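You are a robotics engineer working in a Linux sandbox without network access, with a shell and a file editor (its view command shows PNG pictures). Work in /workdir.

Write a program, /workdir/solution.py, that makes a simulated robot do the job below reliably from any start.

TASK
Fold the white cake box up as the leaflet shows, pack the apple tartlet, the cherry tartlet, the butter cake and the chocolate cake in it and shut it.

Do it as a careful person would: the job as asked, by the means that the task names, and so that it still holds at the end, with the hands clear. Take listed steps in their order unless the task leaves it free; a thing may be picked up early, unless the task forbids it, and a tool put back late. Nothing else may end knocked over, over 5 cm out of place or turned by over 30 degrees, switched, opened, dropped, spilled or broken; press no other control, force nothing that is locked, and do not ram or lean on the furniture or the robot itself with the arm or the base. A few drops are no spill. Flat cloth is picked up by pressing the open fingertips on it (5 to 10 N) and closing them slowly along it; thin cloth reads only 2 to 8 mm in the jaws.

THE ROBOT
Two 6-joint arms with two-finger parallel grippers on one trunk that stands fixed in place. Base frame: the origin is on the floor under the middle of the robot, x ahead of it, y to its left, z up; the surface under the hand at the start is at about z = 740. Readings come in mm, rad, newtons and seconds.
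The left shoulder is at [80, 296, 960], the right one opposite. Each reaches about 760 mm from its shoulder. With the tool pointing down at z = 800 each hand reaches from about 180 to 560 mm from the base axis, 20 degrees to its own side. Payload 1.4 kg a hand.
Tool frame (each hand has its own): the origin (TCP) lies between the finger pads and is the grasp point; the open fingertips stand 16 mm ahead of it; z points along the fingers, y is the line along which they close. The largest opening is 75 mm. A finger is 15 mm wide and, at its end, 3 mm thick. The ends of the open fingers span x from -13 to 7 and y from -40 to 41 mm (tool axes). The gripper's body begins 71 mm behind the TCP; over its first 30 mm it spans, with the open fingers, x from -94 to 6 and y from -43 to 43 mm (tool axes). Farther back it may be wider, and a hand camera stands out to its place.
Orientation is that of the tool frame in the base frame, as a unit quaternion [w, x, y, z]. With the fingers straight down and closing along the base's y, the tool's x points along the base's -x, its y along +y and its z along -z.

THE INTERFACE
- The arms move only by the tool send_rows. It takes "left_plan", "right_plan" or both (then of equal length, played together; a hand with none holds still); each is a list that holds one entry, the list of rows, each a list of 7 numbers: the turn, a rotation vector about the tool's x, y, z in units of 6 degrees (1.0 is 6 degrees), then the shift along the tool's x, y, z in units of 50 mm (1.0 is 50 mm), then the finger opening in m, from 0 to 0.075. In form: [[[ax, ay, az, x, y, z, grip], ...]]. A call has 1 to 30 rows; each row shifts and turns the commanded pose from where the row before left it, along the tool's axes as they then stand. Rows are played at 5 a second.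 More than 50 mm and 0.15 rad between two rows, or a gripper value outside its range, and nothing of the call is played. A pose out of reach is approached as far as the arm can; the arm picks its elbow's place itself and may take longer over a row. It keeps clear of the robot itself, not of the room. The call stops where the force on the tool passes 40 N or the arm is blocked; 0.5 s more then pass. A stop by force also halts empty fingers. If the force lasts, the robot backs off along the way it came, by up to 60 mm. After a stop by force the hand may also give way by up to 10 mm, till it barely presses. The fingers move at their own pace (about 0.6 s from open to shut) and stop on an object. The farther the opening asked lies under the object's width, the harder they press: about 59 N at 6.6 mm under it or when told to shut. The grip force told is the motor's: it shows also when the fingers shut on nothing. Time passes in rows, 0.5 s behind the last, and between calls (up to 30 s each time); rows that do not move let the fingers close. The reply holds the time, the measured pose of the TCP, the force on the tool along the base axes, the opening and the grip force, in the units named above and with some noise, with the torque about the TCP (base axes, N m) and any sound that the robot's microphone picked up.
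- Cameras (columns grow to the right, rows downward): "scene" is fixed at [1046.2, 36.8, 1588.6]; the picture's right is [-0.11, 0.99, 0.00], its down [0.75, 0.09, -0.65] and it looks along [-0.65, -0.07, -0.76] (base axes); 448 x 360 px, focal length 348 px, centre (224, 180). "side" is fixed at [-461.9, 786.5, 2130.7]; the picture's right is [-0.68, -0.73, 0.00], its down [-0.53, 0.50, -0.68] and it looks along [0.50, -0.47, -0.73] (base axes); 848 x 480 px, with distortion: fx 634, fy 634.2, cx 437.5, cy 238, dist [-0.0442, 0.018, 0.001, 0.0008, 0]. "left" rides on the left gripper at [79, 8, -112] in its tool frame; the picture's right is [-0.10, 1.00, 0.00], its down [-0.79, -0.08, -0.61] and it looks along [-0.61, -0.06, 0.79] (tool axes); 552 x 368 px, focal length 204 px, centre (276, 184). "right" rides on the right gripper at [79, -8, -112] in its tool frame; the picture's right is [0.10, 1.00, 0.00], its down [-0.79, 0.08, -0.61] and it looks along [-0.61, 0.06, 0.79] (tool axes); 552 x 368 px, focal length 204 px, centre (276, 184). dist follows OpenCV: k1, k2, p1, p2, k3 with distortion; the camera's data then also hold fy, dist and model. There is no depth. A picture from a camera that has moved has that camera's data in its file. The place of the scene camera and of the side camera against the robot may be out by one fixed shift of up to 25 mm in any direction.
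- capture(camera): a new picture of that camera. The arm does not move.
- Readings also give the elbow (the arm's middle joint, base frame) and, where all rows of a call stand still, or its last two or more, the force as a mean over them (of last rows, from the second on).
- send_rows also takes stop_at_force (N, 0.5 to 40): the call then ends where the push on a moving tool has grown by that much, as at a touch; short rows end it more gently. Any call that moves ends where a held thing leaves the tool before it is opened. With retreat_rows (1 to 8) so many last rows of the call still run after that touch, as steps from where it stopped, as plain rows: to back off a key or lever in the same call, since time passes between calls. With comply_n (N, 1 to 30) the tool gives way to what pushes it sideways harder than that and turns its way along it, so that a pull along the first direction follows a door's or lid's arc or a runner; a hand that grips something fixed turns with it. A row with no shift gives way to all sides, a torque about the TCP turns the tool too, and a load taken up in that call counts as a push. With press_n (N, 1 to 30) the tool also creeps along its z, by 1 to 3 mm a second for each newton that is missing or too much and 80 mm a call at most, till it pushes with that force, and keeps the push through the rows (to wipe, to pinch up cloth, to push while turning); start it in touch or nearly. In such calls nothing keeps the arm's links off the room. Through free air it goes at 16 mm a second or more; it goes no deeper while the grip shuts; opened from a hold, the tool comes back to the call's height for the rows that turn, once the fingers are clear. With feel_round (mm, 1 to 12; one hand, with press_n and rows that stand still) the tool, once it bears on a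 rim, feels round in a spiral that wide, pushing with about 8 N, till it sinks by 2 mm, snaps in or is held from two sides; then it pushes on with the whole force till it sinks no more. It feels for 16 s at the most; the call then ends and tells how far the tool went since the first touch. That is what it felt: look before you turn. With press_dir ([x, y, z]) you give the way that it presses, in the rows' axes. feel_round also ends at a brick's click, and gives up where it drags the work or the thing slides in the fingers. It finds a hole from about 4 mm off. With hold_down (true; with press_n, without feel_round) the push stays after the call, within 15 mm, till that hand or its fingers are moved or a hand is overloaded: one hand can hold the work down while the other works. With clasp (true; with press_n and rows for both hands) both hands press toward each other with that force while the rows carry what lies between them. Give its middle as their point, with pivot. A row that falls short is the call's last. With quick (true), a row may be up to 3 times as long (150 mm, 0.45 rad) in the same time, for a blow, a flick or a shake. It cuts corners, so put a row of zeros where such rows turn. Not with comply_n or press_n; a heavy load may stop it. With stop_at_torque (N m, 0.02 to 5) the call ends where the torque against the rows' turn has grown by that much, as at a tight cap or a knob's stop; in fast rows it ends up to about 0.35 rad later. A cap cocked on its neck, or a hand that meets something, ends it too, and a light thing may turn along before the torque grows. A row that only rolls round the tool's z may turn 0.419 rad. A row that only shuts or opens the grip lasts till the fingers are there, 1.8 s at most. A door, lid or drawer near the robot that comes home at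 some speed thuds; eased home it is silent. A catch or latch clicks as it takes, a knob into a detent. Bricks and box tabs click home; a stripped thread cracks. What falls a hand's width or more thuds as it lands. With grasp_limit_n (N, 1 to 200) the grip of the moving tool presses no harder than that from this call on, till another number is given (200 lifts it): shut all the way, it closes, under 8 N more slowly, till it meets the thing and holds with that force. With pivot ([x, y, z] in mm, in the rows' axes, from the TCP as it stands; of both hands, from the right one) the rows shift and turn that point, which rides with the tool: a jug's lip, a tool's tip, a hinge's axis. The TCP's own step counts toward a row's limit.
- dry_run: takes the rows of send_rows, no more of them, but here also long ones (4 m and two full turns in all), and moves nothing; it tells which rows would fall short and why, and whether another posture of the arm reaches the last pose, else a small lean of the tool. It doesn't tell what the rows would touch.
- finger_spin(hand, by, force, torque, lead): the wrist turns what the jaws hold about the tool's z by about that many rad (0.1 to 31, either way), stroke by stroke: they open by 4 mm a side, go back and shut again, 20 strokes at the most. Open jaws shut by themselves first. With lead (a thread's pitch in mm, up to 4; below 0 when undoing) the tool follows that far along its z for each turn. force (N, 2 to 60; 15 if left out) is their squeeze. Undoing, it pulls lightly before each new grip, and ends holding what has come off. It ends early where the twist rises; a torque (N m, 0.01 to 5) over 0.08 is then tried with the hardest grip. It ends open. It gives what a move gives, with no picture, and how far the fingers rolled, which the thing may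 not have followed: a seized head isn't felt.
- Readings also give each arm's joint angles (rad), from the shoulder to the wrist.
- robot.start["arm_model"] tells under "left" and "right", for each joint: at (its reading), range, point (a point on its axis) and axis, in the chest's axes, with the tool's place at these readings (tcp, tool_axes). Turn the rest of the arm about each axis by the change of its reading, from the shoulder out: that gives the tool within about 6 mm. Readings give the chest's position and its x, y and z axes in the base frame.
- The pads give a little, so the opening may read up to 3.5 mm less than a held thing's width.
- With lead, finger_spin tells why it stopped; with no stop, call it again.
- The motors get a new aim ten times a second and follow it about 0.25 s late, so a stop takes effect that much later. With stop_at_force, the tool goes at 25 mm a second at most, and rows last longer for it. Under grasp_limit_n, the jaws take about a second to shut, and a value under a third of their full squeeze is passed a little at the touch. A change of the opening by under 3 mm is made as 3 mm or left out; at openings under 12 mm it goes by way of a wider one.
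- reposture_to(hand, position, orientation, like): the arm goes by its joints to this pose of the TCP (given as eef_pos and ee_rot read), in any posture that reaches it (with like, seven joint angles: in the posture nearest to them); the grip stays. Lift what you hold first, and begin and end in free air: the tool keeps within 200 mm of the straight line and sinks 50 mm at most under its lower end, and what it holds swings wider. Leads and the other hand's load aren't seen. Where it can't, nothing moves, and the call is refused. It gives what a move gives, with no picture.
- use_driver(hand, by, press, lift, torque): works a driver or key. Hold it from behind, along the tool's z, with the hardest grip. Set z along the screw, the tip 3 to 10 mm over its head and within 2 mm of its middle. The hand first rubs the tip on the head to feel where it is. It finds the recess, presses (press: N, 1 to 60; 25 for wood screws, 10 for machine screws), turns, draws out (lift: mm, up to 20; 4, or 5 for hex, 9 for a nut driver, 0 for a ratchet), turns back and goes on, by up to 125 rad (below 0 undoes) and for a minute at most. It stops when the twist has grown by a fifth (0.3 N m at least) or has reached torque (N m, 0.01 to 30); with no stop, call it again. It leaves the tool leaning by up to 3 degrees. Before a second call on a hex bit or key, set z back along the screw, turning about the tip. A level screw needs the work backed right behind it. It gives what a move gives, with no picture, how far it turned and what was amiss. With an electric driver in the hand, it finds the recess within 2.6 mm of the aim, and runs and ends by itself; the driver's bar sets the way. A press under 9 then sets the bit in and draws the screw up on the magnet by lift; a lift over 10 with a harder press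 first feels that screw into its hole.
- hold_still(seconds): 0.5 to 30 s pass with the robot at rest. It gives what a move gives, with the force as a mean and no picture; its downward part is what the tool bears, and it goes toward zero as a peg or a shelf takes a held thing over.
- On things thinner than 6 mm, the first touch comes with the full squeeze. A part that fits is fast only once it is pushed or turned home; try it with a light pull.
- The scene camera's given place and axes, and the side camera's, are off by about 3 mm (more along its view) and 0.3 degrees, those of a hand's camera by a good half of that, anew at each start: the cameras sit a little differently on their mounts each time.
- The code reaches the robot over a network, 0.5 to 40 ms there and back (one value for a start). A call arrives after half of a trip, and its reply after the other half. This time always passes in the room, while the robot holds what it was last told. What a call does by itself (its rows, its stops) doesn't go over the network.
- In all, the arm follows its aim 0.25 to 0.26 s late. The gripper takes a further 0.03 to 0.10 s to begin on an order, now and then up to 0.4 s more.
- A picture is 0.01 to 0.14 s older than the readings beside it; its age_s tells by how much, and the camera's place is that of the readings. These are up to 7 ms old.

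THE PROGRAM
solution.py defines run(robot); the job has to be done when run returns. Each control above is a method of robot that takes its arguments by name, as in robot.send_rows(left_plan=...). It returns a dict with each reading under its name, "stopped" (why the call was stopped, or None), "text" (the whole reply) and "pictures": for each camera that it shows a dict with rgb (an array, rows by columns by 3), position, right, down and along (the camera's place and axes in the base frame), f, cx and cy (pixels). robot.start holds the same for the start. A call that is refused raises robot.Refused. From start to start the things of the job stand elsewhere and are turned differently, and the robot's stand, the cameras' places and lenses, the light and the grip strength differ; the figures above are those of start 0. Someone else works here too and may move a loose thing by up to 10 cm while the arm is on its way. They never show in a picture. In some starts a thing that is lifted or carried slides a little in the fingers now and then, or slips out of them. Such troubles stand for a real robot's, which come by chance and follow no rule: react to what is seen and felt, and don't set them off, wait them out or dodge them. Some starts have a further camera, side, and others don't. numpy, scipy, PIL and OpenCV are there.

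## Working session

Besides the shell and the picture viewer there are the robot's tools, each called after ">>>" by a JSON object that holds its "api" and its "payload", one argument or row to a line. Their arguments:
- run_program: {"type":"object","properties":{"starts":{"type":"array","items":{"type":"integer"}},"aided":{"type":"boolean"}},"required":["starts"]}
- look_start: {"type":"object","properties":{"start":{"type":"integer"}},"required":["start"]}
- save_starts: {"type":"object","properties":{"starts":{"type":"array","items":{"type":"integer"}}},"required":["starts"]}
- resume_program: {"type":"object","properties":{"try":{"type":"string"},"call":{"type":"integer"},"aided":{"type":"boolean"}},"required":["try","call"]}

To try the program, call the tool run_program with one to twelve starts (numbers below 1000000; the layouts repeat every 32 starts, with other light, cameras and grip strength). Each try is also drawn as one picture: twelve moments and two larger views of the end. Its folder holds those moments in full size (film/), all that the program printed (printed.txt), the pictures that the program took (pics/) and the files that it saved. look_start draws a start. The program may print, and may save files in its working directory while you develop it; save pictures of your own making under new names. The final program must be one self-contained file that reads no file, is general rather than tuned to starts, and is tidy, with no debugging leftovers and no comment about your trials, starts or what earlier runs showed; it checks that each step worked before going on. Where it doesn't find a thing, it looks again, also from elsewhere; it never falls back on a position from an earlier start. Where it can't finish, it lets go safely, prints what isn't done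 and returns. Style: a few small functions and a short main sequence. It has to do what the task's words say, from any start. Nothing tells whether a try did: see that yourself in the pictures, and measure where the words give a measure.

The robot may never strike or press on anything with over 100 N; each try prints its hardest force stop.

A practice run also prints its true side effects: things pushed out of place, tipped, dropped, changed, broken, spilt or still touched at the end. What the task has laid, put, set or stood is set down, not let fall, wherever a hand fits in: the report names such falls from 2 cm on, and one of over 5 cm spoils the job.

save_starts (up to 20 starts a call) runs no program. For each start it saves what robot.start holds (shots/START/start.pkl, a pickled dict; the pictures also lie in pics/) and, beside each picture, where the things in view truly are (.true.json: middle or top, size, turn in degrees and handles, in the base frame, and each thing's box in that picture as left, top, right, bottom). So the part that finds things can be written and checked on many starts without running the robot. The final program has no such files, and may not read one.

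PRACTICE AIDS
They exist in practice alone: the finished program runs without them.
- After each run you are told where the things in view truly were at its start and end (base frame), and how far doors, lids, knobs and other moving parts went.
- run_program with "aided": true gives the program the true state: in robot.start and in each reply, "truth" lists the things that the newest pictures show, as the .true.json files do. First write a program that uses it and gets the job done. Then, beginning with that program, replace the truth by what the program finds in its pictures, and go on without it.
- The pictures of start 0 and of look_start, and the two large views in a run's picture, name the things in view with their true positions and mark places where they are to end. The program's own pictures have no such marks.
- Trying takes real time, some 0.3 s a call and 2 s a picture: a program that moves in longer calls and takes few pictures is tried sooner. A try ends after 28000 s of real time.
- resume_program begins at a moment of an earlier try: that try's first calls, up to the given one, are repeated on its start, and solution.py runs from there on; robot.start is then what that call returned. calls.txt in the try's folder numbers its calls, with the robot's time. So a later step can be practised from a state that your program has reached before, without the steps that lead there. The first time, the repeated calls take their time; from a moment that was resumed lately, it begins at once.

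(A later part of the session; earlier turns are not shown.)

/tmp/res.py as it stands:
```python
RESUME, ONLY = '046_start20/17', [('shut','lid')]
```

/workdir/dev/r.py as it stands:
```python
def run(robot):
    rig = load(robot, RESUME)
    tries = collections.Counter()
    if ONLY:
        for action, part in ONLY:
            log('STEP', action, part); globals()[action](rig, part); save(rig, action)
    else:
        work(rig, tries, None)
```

```bash
cd /workdir && cat src/h_fold.py
```

```text
PRIED = 5
# For sides and wings: the points of the edge to take, where to hold for prying and for bending, and places that suit.
FLAPS = {'side': ([(134, y) for y in (0, 30, -30, 55, -55)], [(103, y) for y in (0, -35, 35)],
                  list(itertools.product((-15, -40), (0, -45, 45))), [(400, 0, -90)]),
         'wing': ([(121.5, y) for y in (190, 176, 210)], [(99, 190), (99, 165)],
                  list(itertools.product((-15, -45), (135, 170, 205))), [(345, 0, -90)])}


def rubbing(rig, panel, states, roll):
    """Ways for the inner face of one finger to take a point of a panel's edge along through the states."""
    hand, kind = panel.split()
    width, out = 45, np.cross(Z, PANELS[panel][2])
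    frames = [panel_poses(np.eye(4), {**rig.angles, **angles})[panel] for angles in states]
    picks = np.unique(np.linspace(0, len(states) - 1, 2 + len(states) // 15).astype(int))
    scenes = {k: rig.scene([panel] if roll > 10 else PANELS, **states[k]) for k in picks}
    finger = unit(Z + np.tan(np.radians(roll)) * out)
    along = np.array([F[:3, :3] @ out for F in frames])
    past = np.cross(finger, along) @ PANELS[panel][2]
    inward = -np.where(past[:, None] > 0, along, finger)
    for (cost, (x, y)), lean, flip in itertools.product(enumerate(FLAPS[kind][0]), (0, -15, 15, -30, 30, -42, 42), (1, -1)):
        R = facing(np.tan(np.radians(roll)) * Z - out, -Z, lean, flip)
        arc = np.array([apply(F, [SIGN[hand] * x, y, -SKIN]) for F in frames])
        first = min((arc[0, 2] - 5 * abs(R[2, 0])) / finger[2], 12)
        overlap = np.interp(np.maximum.accumulate(past), (0, 0.4), (first, 12 - 5 * abs(R[2, 0])))
        path = [tool_at(p, R, TIP - flip * width / 2 * Y) for p in arc + overlap[:, None] * inward]
        stations = [(pose(14 * out + 30 * Z) @ path[0], 0), (pose(14 * out) @ path[0], 0)] + [(path[k], k) for k in scenes]
        for arm in rig.arms:
            yield arm, abs(lean) / 4 + cost, [(rig.box @ T, width, scenes[k]) for T, k in stations], path, out, along


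def engage(rig, option, force):
    """Bring the fingertip down beside the panel's edge, and against it."""
    arm, _, stations, path, out, _ = option
    rig.travel(arm, *stations[0][:2])
    rig.look(arm)
    steer(rig, arm, [(pose(off * out + up * Z) @ path[0], -inward * out - down * Z) for off, up, inward, down in (
        (13, 18, 0, 0), (12, 9, 0, 0), (12, 4, 0, 0), (12, 1, 0, 0), (11, 0, 0, 1.5), (7, 0, 1, 2), (3, 0, 1.5, 2),
        *((0, 0, inward, 3) for inward in np.linspace(2.5, force, 4)))]); peek(rig, 'edge', arm)


def pry(rig, panel):
    """Hold a panel down and tip the rest of the blank up by the opposite edge, so that the panel stays a little raised."""
    hand, kind = panel.split()
    s, (_, spots, _, wishes) = SIGN[hand], FLAPS[kind]
    states = [{'roll': -s * by, panel: by} for by in np.r_[0:6:0.75, 6:43:2]]
    option = held_down(rig, 'pry up the ' + panel, lambda: rubbing(rig, f'{OPPOSITE[hand]} {kind}', states, 8), [(s * x, y) for x, y in spots], 26, wishes)
    arm, _, _, path, out, along = option
    engage(rig, option, 7)
    steer(rig, arm, list(zip(path, 1.2 * np.cross(PANELS[panel][2], -along) - 7 * along))); peek(rig, 'top', arm)
    down = path[:12:-1]
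    steer(rig, arm, [(T, -press * out) for T, press in zip(down, np.linspace(6, 2, len(down)))]
          + [(pose(off * out + up * Z) @ path[12], NO_PUSH) for off, up in ((0, -2), (4, -2), (10, -2), (20, -2), (20, 10))])
    let_go(rig); peek(rig, 'pried', arm)
    rig.angles[panel] = PRIED
    rig.confirm(arm, panel, RAISED, 6)


def bend(rig, panel):
    """Push a raised panel over with a fingertip, well past upright, and let its crease set there."""
    hand, kind = panel.split()
    (_, _, spots, wishes), now, top, force = FLAPS[kind], rig.angles[panel], 160 if kind == 'side' else 155, 4.3
    bends = np.r_[np.arange(now, 40, 2.5), np.arange(top, max(40, now), -4)[::-1]]
    option = held_down(rig, 'bend the ' + panel, lambda: rubbing(rig, panel, [{panel: a} for a in bends], 25), [(SIGN[hand] * x, y) for x, y in spots], 26, wishes)
    arm, _, _, path, out, along = option
    normal = np.cross(PANELS[panel][2], along)
    ways = normal * np.interp(bends, (65, 90), (1, 1.33))[:, None] - along * np.interp(bends, (9, 65), (1.5, 0))[:, None]
    engage(rig, option, np.interp(now, (10, 30), (5.5, 2.5)))
    cuts = np.unique(np.r_[0, np.searchsorted(bends, (60, 90, 120, 140)), len(bends)])
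    for start, end in zip(cuts, cuts[1:]):
        for k in (start, end - 1, end - 1):
            steer(rig, arm, list(zip(path[k:end], force * ways[k:end])))
            lag = arm.lag(rig.box[:3, :3] @ normal[end - 1]); log('   at', bends[end - 1], 'force', force, 'lag', lag)
            force = max(force + 0.6 * lag, 4.3 * (bends[end - 1] < 110))
            if lag < 1.5:
                break
    peek(rig, f'bent {force:.1f}', arm)
    rig.wait(6)
    rest = KEEPS * top
    back = np.flatnonzero(bends > rest - 8)[::-2]
    steer(rig, arm, [(path[k], force * ways[k] * max(0, bends[k] - rest) / (top - rest)) for k in back]
          + [(pose(off * out + up * Z) @ path[back[-1]], NO_PUSH) for off, up in ((6, 4), (12, 15), (15, 30), (15, 45))])
    let_go(rig); peek(rig, 'set', arm)
    rig.angles[panel] = 88
    rig.confirm(arm, panel, UPRIGHT, 8)


def tuck(rig, ear):
    """Pinch an ear and twist it in, well past square, and let its crease set there."""
    side, s = PANELS[ear][0], SIGN[ear.split()[0]]
    spots = list(itertools.product((0, -60 * s), (-150, -100, -45, 0, 45, 100, 150, 200)))
    now, leans = {**rig.angles, side: min(rig.angles[side], 86)}, [a + b for a in (-90, 90) for b in (0, -10, 10, -20, 20, -30, 30)]
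    ways = lambda: ((arm, cost + (156 - top) / 2, *rest) for top in (156, 151) for ahead in (10, 30, 50)
                    for arm, cost, *rest in pinching(rig, ear, [(112, 102), (109, 115)], leans, sweep({**now, ear: now.get(ear, 0) + ahead}, {ear: top})))
    grasp = held_down(rig, 'fold the ' + ear, ways, spots, 14, [(390, 0, -105), (340, 0, -10)])
    arm, first, top = grasp[0], grasp[5][0][ear], grasp[5][-1][ear]
    pinch(rig, grasp, {ear: 10, side: 2})
    follow(rig, grasp, {ear: top}); peek(rig, 'bent', arm)
    rig.wait(6)
    follow(rig, grasp, {ear: max(KEEPS * top, first)})
    release(rig, arm, STRADDLE + max(0, first - KEEPS * top))
    let_go(rig); peek(rig, 'folded', arm)
    rig.angles[ear] = KEEPS * top
    rig.look(arm, (2, 1))


def tip_forward(rig, front):
    """Hold the front wall down and tip the box up by a side, so that the wall stays raised."""
    states = sweep(rig.angles, {'pitch': 46, front: 46})
    ways = lambda: (way for hand in SIGN for way in pinching(rig, hand + ' side', [(110, 20), (110, 45), (110, 58)], range(-50, 51, 10), states))
    grasp = held_down(rig, 'tip the box forward', ways, list(itertools.product((0, -35, 35, -68, 68), (-108,))), 20, [(480, 0, -70), (420, 0, -50), (400, 0, -25)])
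    arm = grasp[0]
    pinch(rig, grasp, {grasp[3]: 3})
    follow(rig, grasp, {'pitch': 46, front: 46}, push=3 * Z); peek(rig, 'tipped', arm)
    rig.wait(4)
    follow(rig, grasp, {'pitch': 27, front: 27}, push=Z)
    let_go(rig)
    follow(rig, grasp, {'pitch': 0})
    release(rig, arm); peek(rig, 'down', arm)
    rig.angles[front] = 21
    rig.confirm(arm, front, 12, 6)


CHAIN = 'front', 'top', 'inner'


def rolling(rig, states, pushes):
    """Ways for the back of one finger to push the front wall up and the inner wall over, while the other opens to come down outside."""
    frames = [panel_poses(np.eye(4), state)['inner'] for state in states]
    widths = [np.interp(state['top'], (15, 48), (12, 48)) for state in states]
    scenes = {k: rig.scene(('floor', *CHAIN), **states[k]) for k in np.linspace(0, len(states) - 1, 7).astype(int)}
    for x, lean, flip in itertools.product((0, 45, -45), (0, -15, 15, -30, 30, -40, 40), (1, -1)):
        R, path = facing(Y, -Z, lean, flip), []
        for F, state, width in zip(frames, states, widths):
            roll = turn(X, np.interp(state['front'], (45, 90), (6, 0)))
            finger = roll @ unit([0, 0.21, 1])
            inward = F[:3, 1] if np.cross(finger, F[:3, 1])[0] > 0 else -finger
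            edge = apply(F, [x, -174.5 if x else -171.5, -SKIN])
            path.append(tool_at(edge + ((17 if x else 14) - 5 * abs(R[2, 0])) * inward, roll @ R, TIP + flip * (width / 2 + 2) * Y))
        home = tool_at([x, -70.5, 3.5 + 5 * abs(R[2, 0])], R)
        stations = [(pose([0, -14, up]) @ path[0], 0) for up in (35, 0)] + [(path[k], k) for k in scenes] + [(home, len(path) - 1)]
        for arm in rig.arms:
            yield arm, abs(lean) / 4, [(rig.box @ T, widths[k], scenes[k], rig.box[:3, :3] @ pushes[k]) for T, k in stations], path, home, widths


def roll_over(rig, _):
    """Push the front wall up and the inner wall over the ears, and squeeze the two together."""
    stops = (rig.angles['front'], 0, 0), (rig.angles['front'] + 18, 7, 6), (90, 7, 6), (90, 90, 10), (90, 90, 25)
    states = sweep(*(dict(zip(CHAIN, stop)) for stop in stops), step=3.5)
    frames = [panel_poses(np.eye(4), state)['inner'] for state in states]
    total = np.array([sum(state.values()) for state in states])
    forces = np.interp(total, (total[0], total[0] + 25, 103, 115, 190, 195), (0, 2.6, 2.2, 4.6, 5.4, 7))
    pushes = [force * F[:3, 2] - F[:3, 1] * np.interp(a, (55, 85), (-force, 0)) for force, F, a in zip(forces, frames, total)]
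    spots = list(itertools.product((-40, -20, 0, 20, 40), (20, 42)))
    arm, _, stations, path, home, widths = held_down(rig, 'roll the front wall over', lambda: rolling(rig, states, pushes), spots, 17, [(400, -30, -45), (400, 0, -25)])
    rig.travel(arm, *stations[0][:2])
    rig.look(arm, free={'front': 5}); peek(rig, 'behind', arm)
    rows = [(pose([0, y, z]) @ path[0], NO_PUSH, 12) for y, z in ((-14, 24), (-14, 12), (-14, 0), (-10, 0), (-5, 0))]
    steer(rig, arm, rows + list(zip(path, pushes, widths))); peek(rig, 'rolled', arm)
    top, rig.clicks = path[-1][2, 3] - home[2, 3], 0
    steer(rig, arm, [(pose([0, 13, top]) @ home, [0, 1, -8], 36)] * 2
          + [(pose([0, 13, up]) @ home, [0, 2, -9], 36) for up in np.linspace(top, 0, 12)] + [(pose(13 * Y) @ home, [0, 2, -3], 36)]); peek(rig, 'down', arm)
    steer(rig, arm, [(pose(max(w - 10, 0) / 2 * Y) @ home, [0, 2, -1], w) for w in (32, 28, 24, 20, 16, 12, 8, 4, 0, 0, 0)]); peek(rig, 'squeezed', arm)
    rig.angles.update(dict.fromkeys(CHAIN, 90))
    steer(rig, arm, [(pose(up * Z) @ home, NO_PUSH, 24) for up in (0, 0, 10, 25, 40, 55, 68)])
    let_go(rig); peek(rig, f'standing {rig.clicks}', arm)
    rig.look(arm, (4, 2))


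def locking(rig):
    """Ways to set the shut fingertips crosswise on the front wall."""
    scene = rig.scene(DOUBLE)
    for arm, x, lean, flip in itertools.product(rig.arms, (0, 35, -35), range(-30, 31, 10), (1, -1)):
        T = tool_at([x, -68, 50], turn(Y, lean) @ facing(X, -Z, 0, flip))
        force = min(30, arm.strength(arm.joints(rig.box @ T), -Z))
        yield arm, abs(lean) / 3 + abs(x) / 10 + 30 - force, [(rig.box @ pose(up * Z) @ T, 0, scene) for up in (40, 0)], T, force


def lock(rig, tabs):
    """Press the inner wall down till its tabs click into their slots."""
    arm, _, stations, T, force = arrange(rig, 'press the tabs home', lambda least: first(rig.ranked(locking(rig), least=least)), [(400, -30, -45)])
    rig.make_room(rig.other(arm))
    rig.travel(arm, *stations[0][:2])
    rig.look(arm)
    steer(rig, arm, [(pose(up * Z) @ T, NO_PUSH) for up in (30, 20, 12, 6, 2)] + [(T, -part * force * Z) for part in (0.1, 0.25, 0.45, 0.65, 0.85, 1)]); peek(rig, 'pressed', arm)
    rig.wait(3)
    steer(rig, arm, [(pose(up * Z) @ T, -part * force * Z) for up, part in ((0, 0.6), (0, 0.3), (0, 0), (15, 0), (40, 0))]); peek(rig, f'locked {rig.clicks}', arm)
    rig.look(arm, (2, 1))
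    # A wall that bears three presses and stays up is home, even if a click was not heard.
    rig.angles[tabs] = rig.angles.get(tabs, 0) + max(rig.clicks, 0.7)
    rig.clicks = 0


def braced(rig, holds, state):
    """The holds, checked also against where the other hand takes the box."""
    scene = rig.scene(DOUBLE, **state)
    return [(arm, cost, stations + [(*stations[2][:2], scene)], *rest) for arm, cost, stations, *rest in holds]


def fold_flap(rig, flap):
    """One hand tips the box by its front wall so that the other can take the flap by one end, stand the lid up with it, and fold it."""
    tipped = {**rig.angles, 'pitch': 26}
    states = sweep(tipped, {'pitch': 0, 'back': 50}, {'back': 90}, {'back': 55}, {flap: 106})
    ways = lambda: (way for s in (1, -1) for way in pinching(rig, flap, [(-s * 56, 285)], s * np.arange(40, 111, 10), states, tipped, 60))
    holds = lambda _: braced(rig, pinching(rig, 'front', [(x, 95, 3.5) for x in (0, 55, -55)], range(-45, 46, 15), sweep(rig.angles, tipped)), {'back': 90, 'lid': 10})
    grasp, hold = arrange(rig, 'fold the flap', lambda least: best_pair(rig, ways(), holds, least), [(390, 0, -75), (400, 0, -45), (400, 0, -15)])
    arm = grasp[0]
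    rig.make_room(arm)
    pinch(rig, hold, {})
    follow(rig, hold, {'pitch': 28}, push=-1.5 * Z); peek(rig, 'tipped', hold[0])
    carried(rig, hold); log('   carried', rig.place, rig.angles['pitch'])
    pinch(rig, grasp, None)
    follow(rig, grasp, {'pitch': 0, 'back': 50}, {'back': 92}, push=2, helper=hold); peek(rig, 'upright', arm)
    rig.wait(6)
    follow(rig, grasp, {'back': 55}, helper=hold)
    follow(rig, grasp, {flap: 106}, push=-1.2); peek(rig, 'bent', arm)
    rig.wait(4)
    follow(rig, grasp, {flap: 61})
    release(rig, arm); peek(rig, 'free', arm)
    carried(rig, hold)
    release(rig, hold[0])
    rig.angles['back'] = 40
    survey(rig, ['back', flap])
```

```bash
cd /workdir && cat src/i_pack.py src/j_shut.py src/k_main.py; cat src/dbg.py dev/main.py
```

```text
BERTHS = [(-35, 31, 21), (35, 31, 21), (-35, -28, 21), (35, -28, 21)]
CAKE = np.array([(17 * np.cos(a), 17 * np.sin(a), -9) for a in np.radians(range(0, 360, 60))])


def packed(rig):
    """The tops of the cakes that are seen in the box, in its frame, and of the others."""
    tops = np.array(spot_cakes(rig))
    local = apply(inv(rig.box), tops)
    inside = np.all(np.abs(local[:, :2]) < (78, 62), 1)
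    return list(local[inside]), list(tops[~inside])


def cake_blocks(tops):
    return [block(on_table(*top[:2], yaw), (-24, -14, 0), (24, 14, top[2] - TABLE)) for top in tops for yaw in (0, 60, 120)]


def gripping(arm, top, lean, width, scene):
    """Ways for the fingers to stand on either side of a cake, leaned that much about the line along which they close."""
    for yaw in range(-105, 106, 15):
        T = tool_at(top - (15 - lean / 12) * Z, arm.leaning(top, lean, yaw, yaw), TIP + (lean / 4.5 - 5) * X)
        yield arm, abs(yaw) / 40, [(pose(up * Z) @ T, width, scene) for up in (TABLE + 78 - top[2], 25, 0)], top


def packing(rig, inside, outside, least):
    """For each cake outside: what stands round it, the way to take it, and the way to set it in the box with the same lean."""
    inside, scene, boards, plans = [apply(rig.box, top) for top in inside], rig.scene(['floor']), rig.low, []
    for k, top in enumerate(outside):
        rig.low, ways = cake_blocks(inside + outside[k + 1:]), []
        berths = [berth for berth in apply(rig.box, BERTHS) if all(np.linalg.norm((berth - other)[:2]) > 42 for other in inside)]
        for arm, lean in itertools.product(rig.arms, (0, 10, 20, 28, 35, 42)):
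            for score, take in rig.ranked(gripping(arm, top, lean, 75, scene))[:1]:
                sets = ((arm, cost + n / 2, *rest) for n, berth in enumerate(berths) for _, cost, *rest in gripping(arm, berth, lean, 60, scene))
                ways += [(min(score, 12) + 2 * other - lean / 10, take, put) for other, put in rig.ranked(sets, least=least)[:1]]
        if ways:
            plans.append((rig.low, *max(ways, key=lambda way: way[0])[1:]))
            inside.append(plans[-1][2][3])
    rig.low = boards
    return len(plans) == len(outside) and plans


def take(rig, option):
    """Come over a cake, look where it is till the hand is right above it, grip it lightly and lift it."""
    arm, _, ((above, *_), _, (T, *_)), top = option
    rig.make_room(rig.other(arm))
    rig.travel(arm, above, 75)
    shift, off = np.zeros(3), np.full(3, 9)
    for _ in range(3):
        if np.linalg.norm(off) > 6:
            rig.go(arm, pose(shift + 32 * Z) @ T, step=10)
            view = rig.snap(arm); note_cake(rig, view, top)
            off = min((seen - top - shift for *_, seen in view.cakes(top)), key=np.linalg.norm, default=np.full(3, 99)); log('  cake off', off)
            if np.linalg.norm(off) > 25:
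                raise Trouble('a cake is not where it was')
            shift += off
    T = pose(shift) @ T
    rig.move(arm, [pose(up * Z) @ T for up in (32, 26, 20, 14, 9, 5, 2, 0)]); peek(rig, 'round', arm)
    rig.move(arm, [T] * 3, 0, grasp_limit_n=3.5); peek(rig, 'gripped', arm)
    if not 40 < arm.width < 58:
        raise Trouble('missed a cake')
    arm.load, arm.source = np.c_[apply(inv(T), top + shift + CAKE), np.full(len(CAKE), 9)], T
    rig.go(arm, pose(shift) @ above, step=8); peek(rig, 'lifted', arm)


def carry(rig, arm, T):
    """Take a cake straight across if that way is free."""
    way = arm.joints(np.array(line(arm.true(arm.aim), T, 20)))
    if rig.margin(arm, way, arm.width, rig.scene(), rig.body(rig.other(arm))).min() > 0:
        rig.go(arm, T, step=20)
    else:
        rig.travel(arm, T)


def set_down(rig, arm, T):
    rig.move(arm, [pose(up * Z) @ T for up in (54, 47, 40, 33, 26, 19, 12, 7, 3, 1, 0, -1)]); peek(rig, 'set', arm)
    arm.load = NO_LOAD
    rig.move(arm, [T] * 3 + line(T, pose(60 * Z) @ T, 8), 60, grasp_limit_n=200); peek(rig, 'left', arm)


def pack(rig, _):
    """Set each cake that is still outside on a free part of the box's floor, and count them again."""
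    inside, outside = packed(rig)
    plans = arrange(rig, 'pack the cakes', lambda least: packing(rig, inside, outside, least), [(390, 0, -75), (400, 0, -15)])
    box, boards = rig.box, rig.low
    for rig.low, grasp, (arm, _, stations, berth) in plans:
        log('plan pack', arm.name, grasp[3].round(), apply(inv(box), berth).round(), 'lean', np.degrees(np.arccos(-stations[0][0][2, 2])))
        take(rig, grasp)
        carry(rig, arm, rig.box @ inv(box) @ stations[0][0])
        rig.look(arm); peek(rig, 'over', arm)
        set_down(rig, arm, rig.box @ inv(box) @ stations[-1][0]); log('   cakes', true_cakes(rig))
    rig.low = boards
    rig.angles['cakes'] = len(packed(rig)[0])


LID = 'back', 'lid', 'flap', 'right wing', 'left wing', 'right back ear', 'left back ear'
BEAK = turn(X, 45) @ np.c_[Y, X, -Z]
CUP, POKE = 50, 26  # How far from their creases the lid and the flap are pushed.
FED = {'back': 88, 'lid': 67, 'flap': 101}, {'lid': 80}


def cupping(state, lean, flip, spare=0):
    """The open hand with one fingertip on the lid and, once that is well over, the other behind the back wall: pose, opening, lever."""
    F = panel_poses(np.eye(4), state)['lid']
    lever, angle = np.interp(state['back'] + state['lid'], (95, 130), (118, CUP)), np.radians(max(state['lid'], 55))
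    span = CUP * np.sin(angle) + 2, CUP * np.cos(angle) + 15
    R = turn(X, -np.degrees(np.arctan2(span[1], span[0]))) @ facing(Y, -Z, lean, flip)
    width = min(np.hypot(*span) + spare, 75)
    return tool_at(apply(F, [0, 120.7 + lever, -SKIN - 5 * abs(R[2, 0])]), R, TIP - flip * width / 2 * Y), width, lever


def shutting(rig, states):
    """Ways to bring the lid over."""
    scenes = {k: rig.scene(LID, **states[k]) for k in np.linspace(0, len(states) - 1, 8).astype(int)}
    for arm, lean, flip in itertools.product(rig.arms, (0, -12, 12, -24, 24), (1, -1)):
        stations = [(*cupping(states[k], lean, flip, 20)[:2], scenes[k]) for k in scenes]
        stations = [(pose([0, 30, up]) @ stations[0][0], *stations[0][1:]) for up in (45, 0)] + stations
        yield arm, abs(lean) / 3, [(rig.box @ T, *rest) for T, *rest in stations], (lean, flip)


def poking(state, rest):
    """The shut fingers, set steeper than they rest, with their foremost corner against the flap."""
    F = panel_poses(np.eye(4), state)['flap']
    return tool_at(apply(F, [0, 259 + POKE, -SKIN]), rest[:3, :3] @ turn(Y, -20), [6, 0, 16])


def tucking(rig, lids, flaps):
    """Ways for the shut fingers to lie on the front wall while the lid comes over, and then to push the flap in."""
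    scenes = [rig.scene(DOUBLE, **state) for state in lids[::5]]
    for arm, swivel in itertools.product(rig.arms, (0, 10, -10, 20, -20)):
        T = tool_at([0, -70.5, 48], turn(Z, swivel) @ BEAK, [-10, 0, 10])
        stations = [(pose([0, -20, 40]) @ T, scenes[0])] + [(pose(6 * Z) @ T, scene) for scene in scenes]
        stations += [(pose([0, -20, 45]) @ poking(flaps[0], T), scenes[-1])]
        stations += [(poking(state, T), rig.scene(('lid', 'flap', *DOUBLE), **state)) for state in flaps[::5]]
        yield arm, abs(swivel) / 4, [(rig.box @ T, 0, scene) for T, scene in stations], T


def bring_over(rig, arm, style, lids):
    """Push the back wall up and the lid over, with as much force as the fingertip turns out to need, and set the other behind the wall."""
    start, more = cupping(lids[0], *style, 20)[0], 0
    steer(rig, arm, [(pose([0, y, z]) @ start, NO_PUSH, 75) for y, z in ((30, 30), (30, 15), (30, 0), (20, 0), (10, 0))])
    for part in [*np.array_split(lids, 4), lids[-1:]]:
        rows = []
        for state in part:
            T, width, lever = cupping(state, *style, 20)
            normal = panel_poses(np.eye(4), state)['lid'][:3, 2]
            moment = 200 * min(1, 0.2 + (state['back'] + state['lid'] - lids[0]['back'] - lids[0]['lid']) / 40)
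            rows.append((T, (moment / (lever + 47 * (state['back'] < 90)) + more) * normal, width))
        steer(rig, arm, rows)
        more = np.clip(more + 0.6 * arm.lag(rig.box[:3, :3] @ normal), -2, 3); log('   more', more)
    peek(rig, 'over', arm)
    steer(rig, arm, [(T, rows[-1][1], width) for T, width, _ in (cupping(state, *style, spare) for spare in (12, 8, 4, 0, 0))])
    rig.angles = state; peek(rig, 'cupped', arm)


def rim_height(rig, arm, loose):
    """Look how the lid stands, and tell how high its front edge is."""
    if not rig.search(arm, loose, []):
        raise Trouble('the lid is not to be seen')
    return apply(panel_poses(np.eye(4), rig.angles)['lid'], 259 * Y)[2]


def feed_in(rig, arm, style, helper, rest):
    """One hand pushes the flap in while the other lowers the lid, till the flap is behind the front wall."""
    sent = rig.angles['lid']
    rig.travel(helper, rig.box @ pose([0, -20, 45]) @ poking(rig.angles, rest))
    rim_height(rig, helper, ['lid', 'flap'])
    seen, B, more = rig.angles, rig.box[:3, :3], np.zeros(3)
    ahead, states = np.clip(sent - seen['lid'], -6, 6), sweep(seen, *FED, step=3)
    steer(rig, helper, [(pose([0, -by, 2.5 * by]) @ poking(seen, rest), NO_PUSH) for by in (14, 10, 7, 4, 2)]); peek(rig, 'touch', helper)

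    def rows(state, fade=1, off=0):
        frames = panel_poses(np.eye(4), state)
        poke = 170 / POKE * (state['flap'] - seen['flap']) / (103 - seen['flap']) * frames['flap'][:3, 2] + more
        push = np.interp(state['flap'] + state['lid'], (0, 150, 170), (2, 2, 5.5)) * frames['lid'][:3, 2]
        T, width, _ = cupping({'back': 90, 'lid': state['back'] + state['lid'] - 90 + ahead}, *style)
        return ((rig.box @ T, width, B @ [0, min(push[1], -0.7 * fade * poke[1]), push[2]]),
                (rig.box @ pose([0, -off, 0]) @ poking(state, rest), 0, fade * B @ poke))

    def play(steps):
        rig.together({hand: tuple(zip(*column)) for hand, column in zip((arm, helper), zip(*steps))})

    for n, part in enumerate(np.array_split(states, 7) + [states[-1:] * 2] * 4):
        play([rows(state) for state in part])
        rig.angles = part[-1]; peek(rig, f'flap {more}', helper)
        if n >= 6 and rim_height(rig, helper, ['lid']) < 84:
            break
        more += [0, *(0.5 * helper.lag(B @ way) for way in (Y, Z))] if n < 6 else [0, 0.7, -0.7]
    else:
        raise Trouble('the flap does not go in')
    play([rows(states[-1], fade, off) for fade, off in ((0.6, 0), (0.3, 2), (0, 5), (0, 12), (0, 20), (0, 30))]); peek(rig, 'out', helper)


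def shut(rig, _):
    """Bring the lid over while the box is held by its front wall, feed the flap in and press the lid home."""
    lids = sweep({'lid': 0, **rig.angles}, {'back': 90, 'lid': max(8, rig.angles.get('lid', 0))}, {'lid': 58}, step=4)
    flaps = sweep(lids[-1], *FED, step=3)
    plan = lambda least: best_pair(rig, shutting(rig, lids + flaps[::3]), lambda _: tucking(rig, lids, flaps), least)
    (arm, _, stations, style), (helper, _, posts, rest) = arrange(rig, 'shut the lid', plan, [(390, 0, 0), (460, 0, 0)])
    rig.make_room(arm)
    rig.travel(helper, *posts[0][:2])
    rig.look(helper)
    steer(rig, helper, [(pose(up * Z) @ rest, NO_PUSH) for up in (30, 20, 12, 6, 2)] + [(rest, -force * Z) for force in (2, 5, 8, 10)]); peek(rig, 'holding', helper)
    rig.travel(arm, *stations[0][:2])
    bring_over(rig, arm, style, lids)
    steer(rig, helper, [(rest, -5 * Z)] + [(pose([0, y, z]) @ rest, NO_PUSH) for y, z in ((0, 0), (0, 5), (-15, 8), (-30, 8), (-45, 8))])
    feed_in(rig, arm, style, helper, rest)
    T = pose([0, 16, 2]) @ rest
    rig.go(helper, rig.box @ pose([0, -45, 45]) @ T)
    steer(rig, helper, [(pose([0, y, z]) @ T, -force * Z) for y, z, force in (
        (-20, 45, 0), (0, 45, 0), (0, 35, 0), (0, 26, 1), (0, 18, 3), (0, 10, 4), (0, 4, 5), (0, 0, 7), (0, 0, 12))]); peek(rig, 'home', helper)
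    rig.go(arm, backed(arm.true(arm.aim), 50), 75)
    rig.wait(8)
    steer(rig, helper, [(pose(z * Z) @ T, -force * Z) for z, force in ((0, 8), (0, 4), (0, 0), (5, 0), (15, 0), (30, 0), (50, 0))]); peek(rig, 'shut', helper)
    rig.angles.update(back=88, lid=93, flap=86)
    survey(rig, ['back', 'lid'])


RAISED, UPRIGHT = 5.5, 76
# The steps in the leaflet's order: what to do, to which part, and how far that part has got when it is done.
STEPS = [*((pry, side, RAISED) for side in SIDES), *((bend, side, UPRIGHT) for side in SIDES),
         *((tuck, f'{hand} {end} ear', UPRIGHT) for hand in SIGN for end in ('front', 'back')),
         (tip_forward, 'front', 12), (roll_over, 'front', 80), (lock, 'tabs', 2),
         *((pry, wing, RAISED) for wing in WINGS), *((bend, wing, UPRIGHT) for wing in WINGS),
         (fold_flap, 'flap', 20), (pack, 'cakes', 4), (shut, 'lid', 76)]
LOOSE = {'front': CHAIN, 'tabs': CHAIN, 'flap': LID[:3], 'cakes': (), 'lid': LID[:3]}


def withdraw(rig):
    """Let go of everything without harm; a cake goes back where it came from."""
    for arm in sorted(rig.arms, key=lambda arm: arm is rig.holder):
        with contextlib.suppress(Trouble):
            if len(arm.load):
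                carry(rig, arm, pose(54 * Z) @ arm.source)
                set_down(rig, arm, arm.source)
            elif arm.true()[2, 3] < TABLE + 170:
                release(rig, arm, min(75, arm.width + 24), grasp_limit_n=200)
    rig.holder, rig.angles = None, {name: a for name, a in rig.angles.items() if name not in MOVES}


def run(robot):
    rig, tries, loose = Rig(robot), collections.Counter(), ()
    work(rig, tries, loose)


def work(rig, tries, loose):
    left = lambda: [step for step in STEPS if rig.angles.get(step[1], 0) < step[2]]
    while left() and tries[left()[0]] < 5:
        action, part, _ = step = left()[0]
        try:
            if loose is not None:
                survey(rig, loose)
                loose = None
                continue
            tries[step] += 1; log('STEP', action.__name__, part, rig.reply['t'] if 't' in rig.reply else ''); save(rig, f'{sum(tries.values()):02d}')
            action(rig, part)
        except Trouble as trouble:
            log('TROUBLE', trouble)
            tries[step] += loose is not None
            loose = LOOSE.get(part, [part])
            withdraw(rig)
    with contextlib.suppress(Trouble):
        rig.clear()
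    for action, part, _ in left():
        print('Not done:', action.__name__.replace('_', ' '), part)
import pickle
np.set_printoptions(precision=1, suppress=True, linewidth=190)
def log(*a):
    print(*[round(float(v), 1) if isinstance(v, (float, np.floating)) else v for v in a], file=open('log.txt', 'a'))
NAMES = {'front wall': 'front', 'wall top': 'top', 'inner wall': 'inner', 'back wall': 'back', 'lid flap': 'flap', 'right lid wing': 'right wing', 'left lid wing': 'left wing'}
def true_angles(tr):
    return {NAMES.get(t['name'][15:], t['name'][15:]): t['now'] for t in tr or [] if 'now' in t}
def true_box(tr):
    for t in tr or []:
        if t['name'] == 'white cake box': return np.array([*t['centre'], t['yaw'], t['tilt']])
def brief(a):
    return ' '.join(''.join(w[0] for w in k.split()) + ('' if ' ' in k else k[1:3]) + f'={v:.1f}' for k, v in sorted(a.items()) if abs(v) > 1.6)
def record(rig, view, C, S, free, fit):
    n = rig.robot.calls
    pickle.dump(dict(pic=view.pic, C=C, S=S, free=free, angles=dict(rig.angles), truth=rig.truth, place=rig.place.copy(), pose=view.pose), open(f'look{n:03d}.pkl', 'wb'))
    ta = true_angles(rig.truth)
    log(f'  look{n}', *getattr(view, 'stats', ()), *((fit[0], ' '.join(f"{k}:{fit[2][k]:.1f}/{ta.get(k)}" for k in free), 'BELIED' * int(view.belies(inv(nudge(C, fit[0])), fit[2], np.eye(4)))) if fit else ['none']))
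def truth_now(rig, cam):
    rig.truth = rig.robot.capture(camera=cam).get('truth')
def peek(rig, tag, arm, cam=None):
    truth_now(rig, cam or arm.name); B = inv(rig.box)
    a, c = apply(B @ arm.true(), TIP), apply(B @ arm.true(arm.aim), TIP)
    log(f' {rig.robot.calls}', tag, 'off', a - c, np.degrees(rotvec((B @ arm.true())[:3, :3] @ (B @ arm.true(arm.aim))[:3, :3].T)), 'F', B[:3, :3] @ arm.force, 'w', arm.width, rig.reply[arm.name + '_grip_force'], 'oF', B[:3, :3] @ rig.other(arm).force,
        '|', true_box(rig.truth), brief(true_angles(rig.truth)), *rig.robot.heard); rig.robot.heard.clear()
def save(rig, name):
    d = {k: v for k, v in rig.__dict__.items() if k not in ('robot', 'reply', 'view', 'last')}
    d['arms'] = [a.__dict__ for a in rig.arms]; d['holder'] = rig.holder and rig.holder.name
    d['calls'] = rig.robot.calls
    pickle.dump(d, open(name + '.pkl', 'wb'))
    log('SAVED', name, 'at call', rig.robot.calls)
class Count:
    def __init__(self, robot, n=0):
        self.r, self.calls, self.start, self.Refused = robot, n, robot.start, robot.Refused
        self.heard = []
    def __getattr__(self, k):
        def f(**kw):
            self.calls += 1
            r = getattr(self.r, k)(**kw)
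            self.heard += [f'{key}={v}' for key, v in r.items() if not key.startswith(('left', 'right', 'chest')) and key not in ('t', 'text', 'pictures', 'truth', 'stops so far', 'stopped') and v and not key.startswith('stopped')]
            return r
        return f
def load(robot, f):
    d = pickle.load(open('/workdir/runs/' + f + '.pkl', 'rb'))
    rig = Rig.__new__(Rig)
    rig.__dict__.update(d)
    rig.robot = robot and Count(robot, d['calls'])
    rig.arms = []
    for a in d['arms']:
        arm = Arm.__new__(Arm); arm.load = NO_LOAD; arm.__dict__.update(a); rig.arms.append(arm)
    rig.holder = {a.name: a for a in rig.arms}.get(d['holder'])
    rig.__dict__.setdefault('tall', []); rig.__dict__.setdefault('low', list(d.get('things', {}).values())); rig.__dict__.setdefault('table', None)
    rig.reply = robot and robot.start; rig.__dict__.setdefault('force', 0)
    return rig
def true_things(rig, start):
    import json, glob
    th = {t['name']: t for f in glob.glob(f'/workdir/shots/{start % 32}/pics/*.true.json') for t in json.load(open(f))['things']}
    rig.place = np.array([*th['white cake box']['centre'][:2], th['white cake box']['yaw']])
    for pair in (('apple tartlet', 'cherry tartlet'), ('butter cake', 'chocolate cake')):
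        a, b = (np.array(th[n]['centre'][:2]) for n in pair)
        rig.low.append(block(on_table(*(a + b) / 2, np.degrees(np.arctan2(*(b - a)[::-1]))), (-88, -48, 0), (88, 48, 28)))
def cheat(rig, cam='scene'):
    truth_now(rig, cam); a = true_angles(rig.truth); rig.angles.update(a); log('  cheat', true_box(rig.truth), brief(a))

def begin(robot):
    """A rig placed by the true positions of the layout that the start's truth matches."""
    import json, glob
    rig = Rig(Count(robot))
    tb = true_box(robot.start['truth'])
    def dist(n):
        for f in glob.glob(f'/workdir/shots/{n}/pics/*.true.json'):
            b = true_box(json.load(open(f))['things'])
            if b is not None: return np.abs(b - tb).sum()
    rig.layout = min(range(32), key=dist)
    true_things(rig, rig.layout)
    return rig
def why(rig, option, others=()):
    arm, out = option[0], {}
    for i, (T, width, scene, *_) in enumerate(option[2]):
        q = arm.joints(T); fingers, hand, links, hull = arm.balls(q, width, T); body = np.r_[hand, links]; things = [*STAND, *rig.tall, *rig.low]
        sl = np.degrees(np.r_[np.minimum(q - arm.range[:, 0], arm.range[:, 1] - q), q[2] - 0.45])
        parts = {f'J{sl.argmin() + 1}': 2.5 * sl.min(), 'body-things': room(body, [TOP, *things]) - 5, 'body-box': room(body, scene[0]) - 5, 'fing-things': room(fingers, things) - 3, 'fing-box': 4 * room(fingers, scene[1]),
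                 'fing-table': 4 * (min(fingers[:, 2] - fingers[:, 3]) - TABLE + 7), 'self': apart(body[:len(HAND)], body[len(HAND) + 4:]) + 10, 'stand': room(hull, STAND) - 10}
        if len(others): parts.update({'other': apart(hull, others) - 15})
        for k, v in parts.items():
            if v < out.get(k, (20,))[0]: out[k] = round(v), i
    return out
def whynot(rig, options, others=(), n=6):
    rows = [(o, why(rig, o, others)) for o in options]
    rows.sort(key=lambda r: -min([v[0] for v in r[1].values()], default=20))
    for o, w in rows[:n]: print(o[0].name, round(o[1], 1), w)
    return [r[0] for r in rows]
def note_views(rig, views):
    pickle.dump(dict(views=[(v.pic, v.pose) for v in views], place=rig.place, angles=rig.angles), open(f'views{rig.robot.calls:03d}.pkl', 'wb'))
    log('survey', rig.place, true_box(rig.truth), 'low', len(rig.low), 'tall', len(rig.tall))
def true_cakes(rig):
    B = inv(on_table(*true_box(rig.truth)[[0, 1, 3]])) if true_box(rig.truth) is not None else np.eye(4)
    return [(t['name'][:4], apply(B, t['centre']).round(), t.get('tilt')) for t in rig.truth or [] if t['name'].endswith(('tartlet', 'cake'))]
def note_cake(rig, view, top):
    pickle.dump(dict(pic=view.pic, pose=view.pose, truth=rig.truth, top=top), open(f'cake{rig.robot.calls:03d}.pkl', 'wb'))

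def harmless(f):
    def g(*a, **k):
        try: return f(*a, **k)
        except Exception as e: log('DEBUG ERROR', f.__name__, repr(e))
    return g
record, peek, save, note_views, true_cakes, note_cake = map(harmless, (record, peek, save, note_views, true_cakes, note_cake))
def run(robot):
    work(Rig(Count(robot)), collections.Counter(), ())
```

```bash
cd /workdir && cat tools/R tools/F tools/r.sh tools/b2.sh tools/ed.py; ls tools runs | head -120; nproc; tools/R 048
```

```text
#!/usr/bin/env python3
"""R NNN: one line or so per start of a run."""
import sys, glob, re, os
n = sys.argv[1] if sys.argv[1:] else sorted(os.listdir('/workdir/runs'))[-1][:3]
for d in sorted(glob.glob(f'/workdir/runs/{n}_*'), key=lambda d: int(d.split('start')[1])):
    L = open(d + '/log.txt').read().splitlines() if os.path.exists(d + '/log.txt') else []
    out, step = [], ''
    for l in L:
        if l.startswith('STEP'): step = ' '.join(l.split()[1:-1])
        if l.startswith('SAVED'): num = l.split()[1]
        if l.startswith('TROUBLE'): out.append(f'[{num if step else ""} {step}: {l[8:]}]')
        if 'DEBUG ERROR' in l: out.append(l[:80])
    pr = open(d + '/printed.txt').read().strip().splitlines() if os.path.exists(d + '/printed.txt') else []
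    print(d.split('start')[1], 'steps', sum(l.startswith('STEP') for l in L), 'moves', sum(l.startswith('plan move') for l in L), 'stops', sum(l.startswith('STOP') and 'left the tool' not in l for l in L), 'short', sum(l.startswith('SHORT') for l in L), ' '.join(out)[:600], '|', (pr[0] + ' .. ' + pr[-1] if pr else '')[:150])
#!/bin/bash
sed -E 's/ oF \[[^]]*\]//; s/ +/ /g; s/\[ /[/g; s/\. / /g; s/np.float64//g' | grep -v -E "^SAVED|^RESYNC" | cut -c1-${1:-200}
#!/bin/bash
# r.sh 046_start20/17 "[('shut','lid')]"
cd /workdir; echo "RESUME, ONLY = '$1', ${2:-None}" > /tmp/res.py; tools/b2.sh /tmp/res.py dev/r.py; grep "SAVED $(basename $1) " runs/$(dirname $1)/log.txt
#!/bin/bash
cd /workdir; cat src/[a-k]_*.py src/dbg.py "$@" > solution.py; python3 -c "import solution"
import re
def sub(f, a, b):
    f = '/workdir/src/' + f + '.py'
    s = open(f).read(); assert s.count(a) == 1, (f, s.count(a), a); open(f, 'w').write(s.replace(a, b))
def func(f, name, new, indent=''):
    """Replace a function (or a method, with indent) by new text."""
    f = '/workdir/src/' + f + '.py'
    s = open(f).read()
    m = re.search(rf'^{indent}def {name}\(.*?\n(?=^{indent}def |^\S|\Z)', s, re.S | re.M)
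    tail = m[0][len(m[0].rstrip('\n')):]
    open(f, 'w').write(s[:m.start()] + (new.strip('\n') + tail if new else '') + s[m.end():])
runs:
003_start0
004_start0
005_start20
005_start8
006_start20
007_start20
008_start20
009_start20
010_start20
011_start20
012_start20
013_start20
014_start20
015_start20
016_start20
017_start20
018_start20
019_start20
020_start20
021_start20
022_start20
023_start20
024_start10
024_start11
024_start17
024_start20
025_start20
026_start20
027_start20
028_start20
029_start20
030_start20
031_start20
032_start20
033_start20
034_start20
035_start20
036_start20
037_start20
038_start20
039_start20
040_start20
041_start20
043_start2
043_start21
043_start26
043_start7
044_start2
044_start26
044_start7
045_start13
045_start20
045_start26
045_start5
046_start13
046_start20
046_start26
046_start5
047_start20
048_start1
048_start10
048_start11
048_start12
048_start13
048_start2
048_start3
048_start4
048_start6
048_start7
048_start8
048_start9

tools:
F
L
R
S
an1.py
an2.py
an3.py
an4.py
an5.py
an6.py
b.sh
b2.sh
beam.py
cakes.py
cakeviews.py
chartall.py
col.py
dry.py
ed.py
fitcol.py
fitcol2.py
fitcol3.py
geom.py
m.py
map1.py
map2.py
map3.py
maps.py
mapx.py
ortho.py
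pair.py
plan1.py
r.sh
reach.py
summ.py
t1.py
t2.py
t3.py
t4.py
t5.py
top.py
util.py
2
1 steps 9 moves 0 stops 0 short 0 [05 tuck right front ear: missed the right front ear] [06 tuck right front ear: missed the right front ear] [07 tuck right front ear: missed the right front ear] [08 tuck right front ear: missed the right front ear] [09 tuck right front ear: missed the right front ear] | Not done: tuck right front ear .. Not done: shut lid
2 steps 15 moves 2 stops 0 short 0 [05 tuck right front ear: missed the right front ear] [06 tuck right front ear: missed the right front ear] [11 tip_forward front: the front is not seen to stay up] [12 tip_forward front: no good place for the box] [13 tip_forward front: no good place for the box] [14 tip_forward front: no good place for the box] [15 tip_forward front: no good place for the box] | Not done: tip forward front .. Not done: shut lid
3 steps 9 moves 0 stops 0 short 0 [05 tuck right front ear: missed the right front ear] [06 tuck right front ear: missed the right front ear] [07 tuck right front ear: missed the right front ear] [08 tuck right front ear: missed the right front ear] [09 tuck right front ear: missed the right front ear] | Not done: tuck right front ear .. Not done: shut lid
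4 steps 16 moves 5 stops 0 short 0  | Not done: lock tabs .. Not done: shut lid
6 steps 20 moves 5 stops 0 short 0  | Not done: lock tabs .. Not done: shut lid
7 steps 18 moves 5 stops 0 short 0 [05 tuck right front ear: missed the right front ear] [06 tuck right front ear: missed the right front ear] | Not done: lock tabs .. Not done: shut lid
8 steps 5 moves 0 stops 0 short 0 [01 pry right side: the right side is not seen to stay up] [02 pry right side: the right side is not seen to stay up] [03 pry right side: the right side is not seen to stay up] [04 pry right side: the right side is not seen to stay up] [05 pry right side: the right side is not seen to stay up] | Not done: pry right side .. Not done: shut lid
9 steps 9 moves 0 stops 0 short 0 [01 pry right side: the right side is not seen to stay up] [05 bend left side: the left side is not seen to stay up] [06 pry left side: the box is not as expected] [07 pry left side: the box is not as expected] [08 pry left side: the box is not as expected] [09 pry left side: the box is not as expected] | Not done: pry left side .. Not done: shut lid
10 steps 9 moves 0 stops 0 short 6 [05 tuck right front ear: an arm was stopped] [06 tuck right front ear: the right arm was stopped on its way] [07 tuck right front ear: the right arm was stopped on its way] [08 tuck right front ear: an arm was stopped] [09 tuck right front ear: the right arm was stopped on its way] | Not done: tuck right front ear .. Not done: shut lid
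11 steps 10 moves 0 stops 5 short 0 [04 bend left side: the left side is not seen to stay up] [06 tuck right front ear: an arm was stopped] [07 tuck right front ear: an arm was stopped] [08 tuck right front ear: an arm was stopped] [09 tuck right front ear: an arm was stopped] [10 tuck right front ear: an arm was stopped] | Not done: tuck right front ear .. Not done: shut lid
12 steps 12 moves 0 stops 0 short 0 [01 pry right side: the right side is not seen to stay up] [02 pry right side: the right side is not seen to stay up] [03 pry right side: the right side is not seen to stay up] [06 bend right side: the right side is not seen to stay up] [08 bend left side: the left side is not seen to stay up] [09 bend left side: the left side is not seen to stay up] [10 bend left side: the left side is not seen to stay up] [11 bend left side: the left side is not seen to stay up] [12 bend left side: the left side is not seen to stay up] | Not done: bend left side .. Not done: shut lid
13 steps 18 moves 4 stops 0 short 1 [09 tip_forward front: the front is not seen to stay up] [15 lock tabs: an arm was stopped] [16 roll_over front: the box is not as expected] [18 lock tabs: the box is not as expected] | Not done: lock tabs .. Not done: shut lid
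```

```bash
cd /workdir && for s in 8 12 9; do echo == $s; grep -v -E "^SAVED|RESYNC|survey" runs/048_start$s/log.txt | awk '/^STEP/{p=($2=="pry")} p' | grep -v -E "^  look[0-9]+ [0-9]+ [0-9]+ [0-9]+ \[[^]]*\] *$" | tools/F 190 | head -24; done
```

```text
== 8
STEP pry right side 54.4
plan pry up the right side ('left', 0.0) ('right', (0.0))
 30 edge off [2.5 0.3 0.9] [0 -0.8 0.4] F [-7.6 -1 3 ] w 45.5 2.9 | [335 -4 742 -86 0.] 
 32 top off [28.8 6.8 -0.1] [1.5 -5.9 0 ] F [-2 -0.7 -0.1] w 45.1 0.0 | [335 -4 742 -86 0.] 
 36 pried off [0.5 -2.1 1 ] [-0.5 -0.5 0.1] F [0.1 -0.7 -1.1] w 45.1 0.0 | [335 -4 742 -86 0.] rs=2.4
 look37 179 181 287 [-1.5 0.1 1.3 0.2 0 0.1] right side:2.3/2.4 
TROUBLE the right side is not seen to stay up
 look43 241 246 311 [0.8 -1.1 -1.3 -0.2 0.1 0.2] right side:5.2/2.4 
 look49 259 262 309 [3 -0.9 0.8 -0 0.3 -0.1] right side:1.3/2.4 
STEP pry right side 119.1
plan pry up the right side ('left', 0.0) ('right', (0.0))
 60 edge off [2.3 0.9 0.6] [0.1 -0.6 0.4] F [-7.3 -1 1.9] w 45.5 2.0 | [335 -4 743 -86 1.] 
 62 top off [25.9 8 -1.5] [2.2 -5.6 -0.4] F [-1.3 -0.7 -0.6] w 45.1 0.0 | [335 -4 745 -86 2.] ls=15.7 rs=2.4
 66 pried off [-2 -1.1 0.4] [-0.4 -0.1 0.1] F [0.7 -0.2 -1.9] w 45.1 0.1 | [335 -3 742 -86 0.] ls=15.7 rs=3.4
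 look67 133 154 284 [0.2 1.4 1.1 0.3 -0.3 0.5] right side:2.4/3.4 
TROUBLE the right side is not seen to stay up
 look73 172 254 313 none
 look73 171 255 313 none
 look73 94 146 292 none
 look75 182 248 270 [3.7 0.2 0.9 0.1 0.2 -0.3] right side:24.6/3.4 
 look81 247 260 300 [2.7 1.8 2.8 -0.1 0.3 -0.1] right side:2.7/3.4 
STEP pry right side 187.6
plan pry up the right side ('left', 0.0) ('right', (0.0))
 92 edge off [1.5 0.2 2 ] [0.2 -0.3 0.1] F [-7.6 -0.8 3.8] w 45.5 3.7 | [335 -3 741 -86 0.] ls=12.9
== 12
STEP pry right side 56.5
plan pry up the right side ('left', 0.0) ('right', (0.0))
 31 edge off [45.7 -1.1 14 ] [-0.2 -9.7 -1.9] F [0 0.2 -0.5] w 44.8 0.1 | [447 -102 742 -57 0.] 
 33 top off [33.6 -5.6 -1.3] [-0.9 -6.8 -1.9] F [-5.2 -0.5 -1.5] w 44.8 0.0 | [447 -102 742 -57 0.] 
 37 pried off [-0.9 -1.8 -0.9] [-0.6 -0.1 -0.1] F [0.1 0.1 -0.5] w 44.8 0.1 | [447 -102 742 -57 0.] 
 look38 133 136 172 [1 0.3 0.9 -0.1 -0.4 0.2] right side:1.1/0.0 
TROUBLE the right side is not seen to stay up
 look44 209 209 292 [0.6 1.5 1.5 -0 0.1 -0.2] right side:-0.6/0.0 
 look51 260 266 295 [0.3 -0.1 0.5 -0.1 0.3 0 ] right side:-0.8/0.0 
STEP pry right side 132.3
plan pry up the right side ('left', 0.0) ('right', (0.0))
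 62 edge off [49 -2.7 16.1] [-0 -10.2 -2.2] F [0.6 -0.2 -0.1] w 44.8 0.0 | [447 -102 742 -57 0.] 
 64 top off [33.8 -5.6 -1.9] [-0.8 -7 -2.1] F [-4 0 -1.2] w 44.8 0.0 | [447 -102 742 -57 0.] 
 68 pried off [0.2 -1.7 0.9] [-0.7 -0.1 -0.2] F [0.8 0.1 -0.6] w 44.8 0.0 | [447 -102 742 -57 0.] 
 look69 139 141 173 [1.1 1 0.9 -0.2 -0.3 0.3] right side:0.8/0.0 
TROUBLE the right side is not seen to stay up
 look75 196 197 293 [0.6 0.3 0.1 -0.1 0.1 -0.2] right side:-0.3/0.0 
 look82 259 261 288 [0.8 -0.2 1.2 -0 0.2 -0 ] right side:-0.8/0.0 
STEP pry right side 208.1
plan pry up the right side ('left', 0.0) ('right', (0.0))
 93 edge off [2.4 -1.4 -3.5] [-0.5 -0.8 -0.4] F [-7.1 0.3 2.3] w 45.6 1.9 | [447 -102 742 -57 0.] 
 95 top off [33.4 -2.6 -0.9] [-0.5 -7 -1.6] F [-3.1 -0.1 -1 ] w 44.8 0.0 | [447 -101 745 -57 2.] rs=2.0
 99 pried off [-0.8 0.4 -2.6] [-0.6 -0 0 ] F [0.7 -0.1 -2.6] w 44.8 0.0 | [447 -101 742 -57 0.] rs=5.1
 look100 131 134 171 [1.4 0.3 0.9 -0.1 -0.3 0.3] right side:5.3/5.1 
== 9
STEP pry right side 59.2
plan pry up the right side ('left', 0.0) ('right', (0.0))
 34 edge off [3 -1.7 0.6] [-0.4 -0.2 -0.6] F [-8.4 -0.1 1 ] w 45.6 2.9 | [408 -31 742 -46 0.] 
 36 top off [37.3 -4.3 3.6] [-0.6 -7.8 -1.9] F [-1.9 0.7 0.1] w 45.0 0.1 | [408 -31 744 -46 1.] 
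 40 pried off [-1.3 -0.4 -0.7] [-0.3 0.4 0 ] F [0.5 0.6 -1.2] w 45.0 0.0 | [408 -31 741 -46 0.] rs=4.7
 look41 145 149 174 [0.2 -0.7 -0.4 -0 -0.2 -0 ] right side:4.6/4.7 
TROUBLE the right side is not seen to stay up
 look49 212 213 293 [1.2 3.2 2.3 0.1 0 -0 ] right side:4.4/4.7 
 look56 223 233 251 [-2.4 0.3 1.7 0 -0 0.1] right side:3.3/4.7 
STEP pry right side 139.9
plan pry up the right side ('left', 0.0) ('right', (0.0))
 68 edge off [3.9 0.9 1.6] [-0 -0.8 -0.1] F [-7 0.2 1.4] w 45.6 3.3 | [408 -31 743 -46 1.] 
 70 top off [5.7 0.4 -3.7] [0 -1.2 -0.5] F [-8 0.2 0.1] w 45.3 2.3 | [423 -47 799 -46 41.] bac=12.8 fro=4.3 ls=6.4 rs=41.0
 74 pried off [-0.1 0.4 -0.1] [-0.3 0.1 0.1] F [1.1 0.6 -1.4] w 45.0 0.0 | [407 -31 742 -46 0.] rs=13.5
 look75 143 146 170 [0.5 0.9 1.3 0.1 -0.1 -0.3] right side:12.3/13.5 
STEP pry left side 170.4
plan pry up the left side ('right', 2.0) ('left', (1.0))
 85 edge off [-1.4 -0.6 1.1] [-0.2 0.8 -0.4] F [8.7 1.7 3.6] w 45.0 2.9 | [407 -31 741 -46 0.] rs=13.5
 87 top off [-3.8 -2.9 -14.2] [-1.8 1.5 -0.4] F [3.9 -1.5 -0.9] w 45.0 1.3 | [396 -21 789 -47 33.] bac=9.5 fro=1.7 ls=32.6 lw=3.5 rs=47.7
 91 pried off [1.6 1.9 -0.5] [0 -0.2 -0.1] F [0.6 1.2 -0.3] w 44.7 0.1 | [402 -30 742 -47 0.] ls=10.1 rs=22.5
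 look92 151 182 292 [-8.2 6.8 3.7 0.2 1.1 -1.1] left side:8.5/10.1 
STEP pry left side 334.8
plan pry up the left side ('right', 2.0) ('left', (2.7))
 look156 80 102 221 [-1.2 0.9 -0.1 0 0.1 -0.2] BELIED
```

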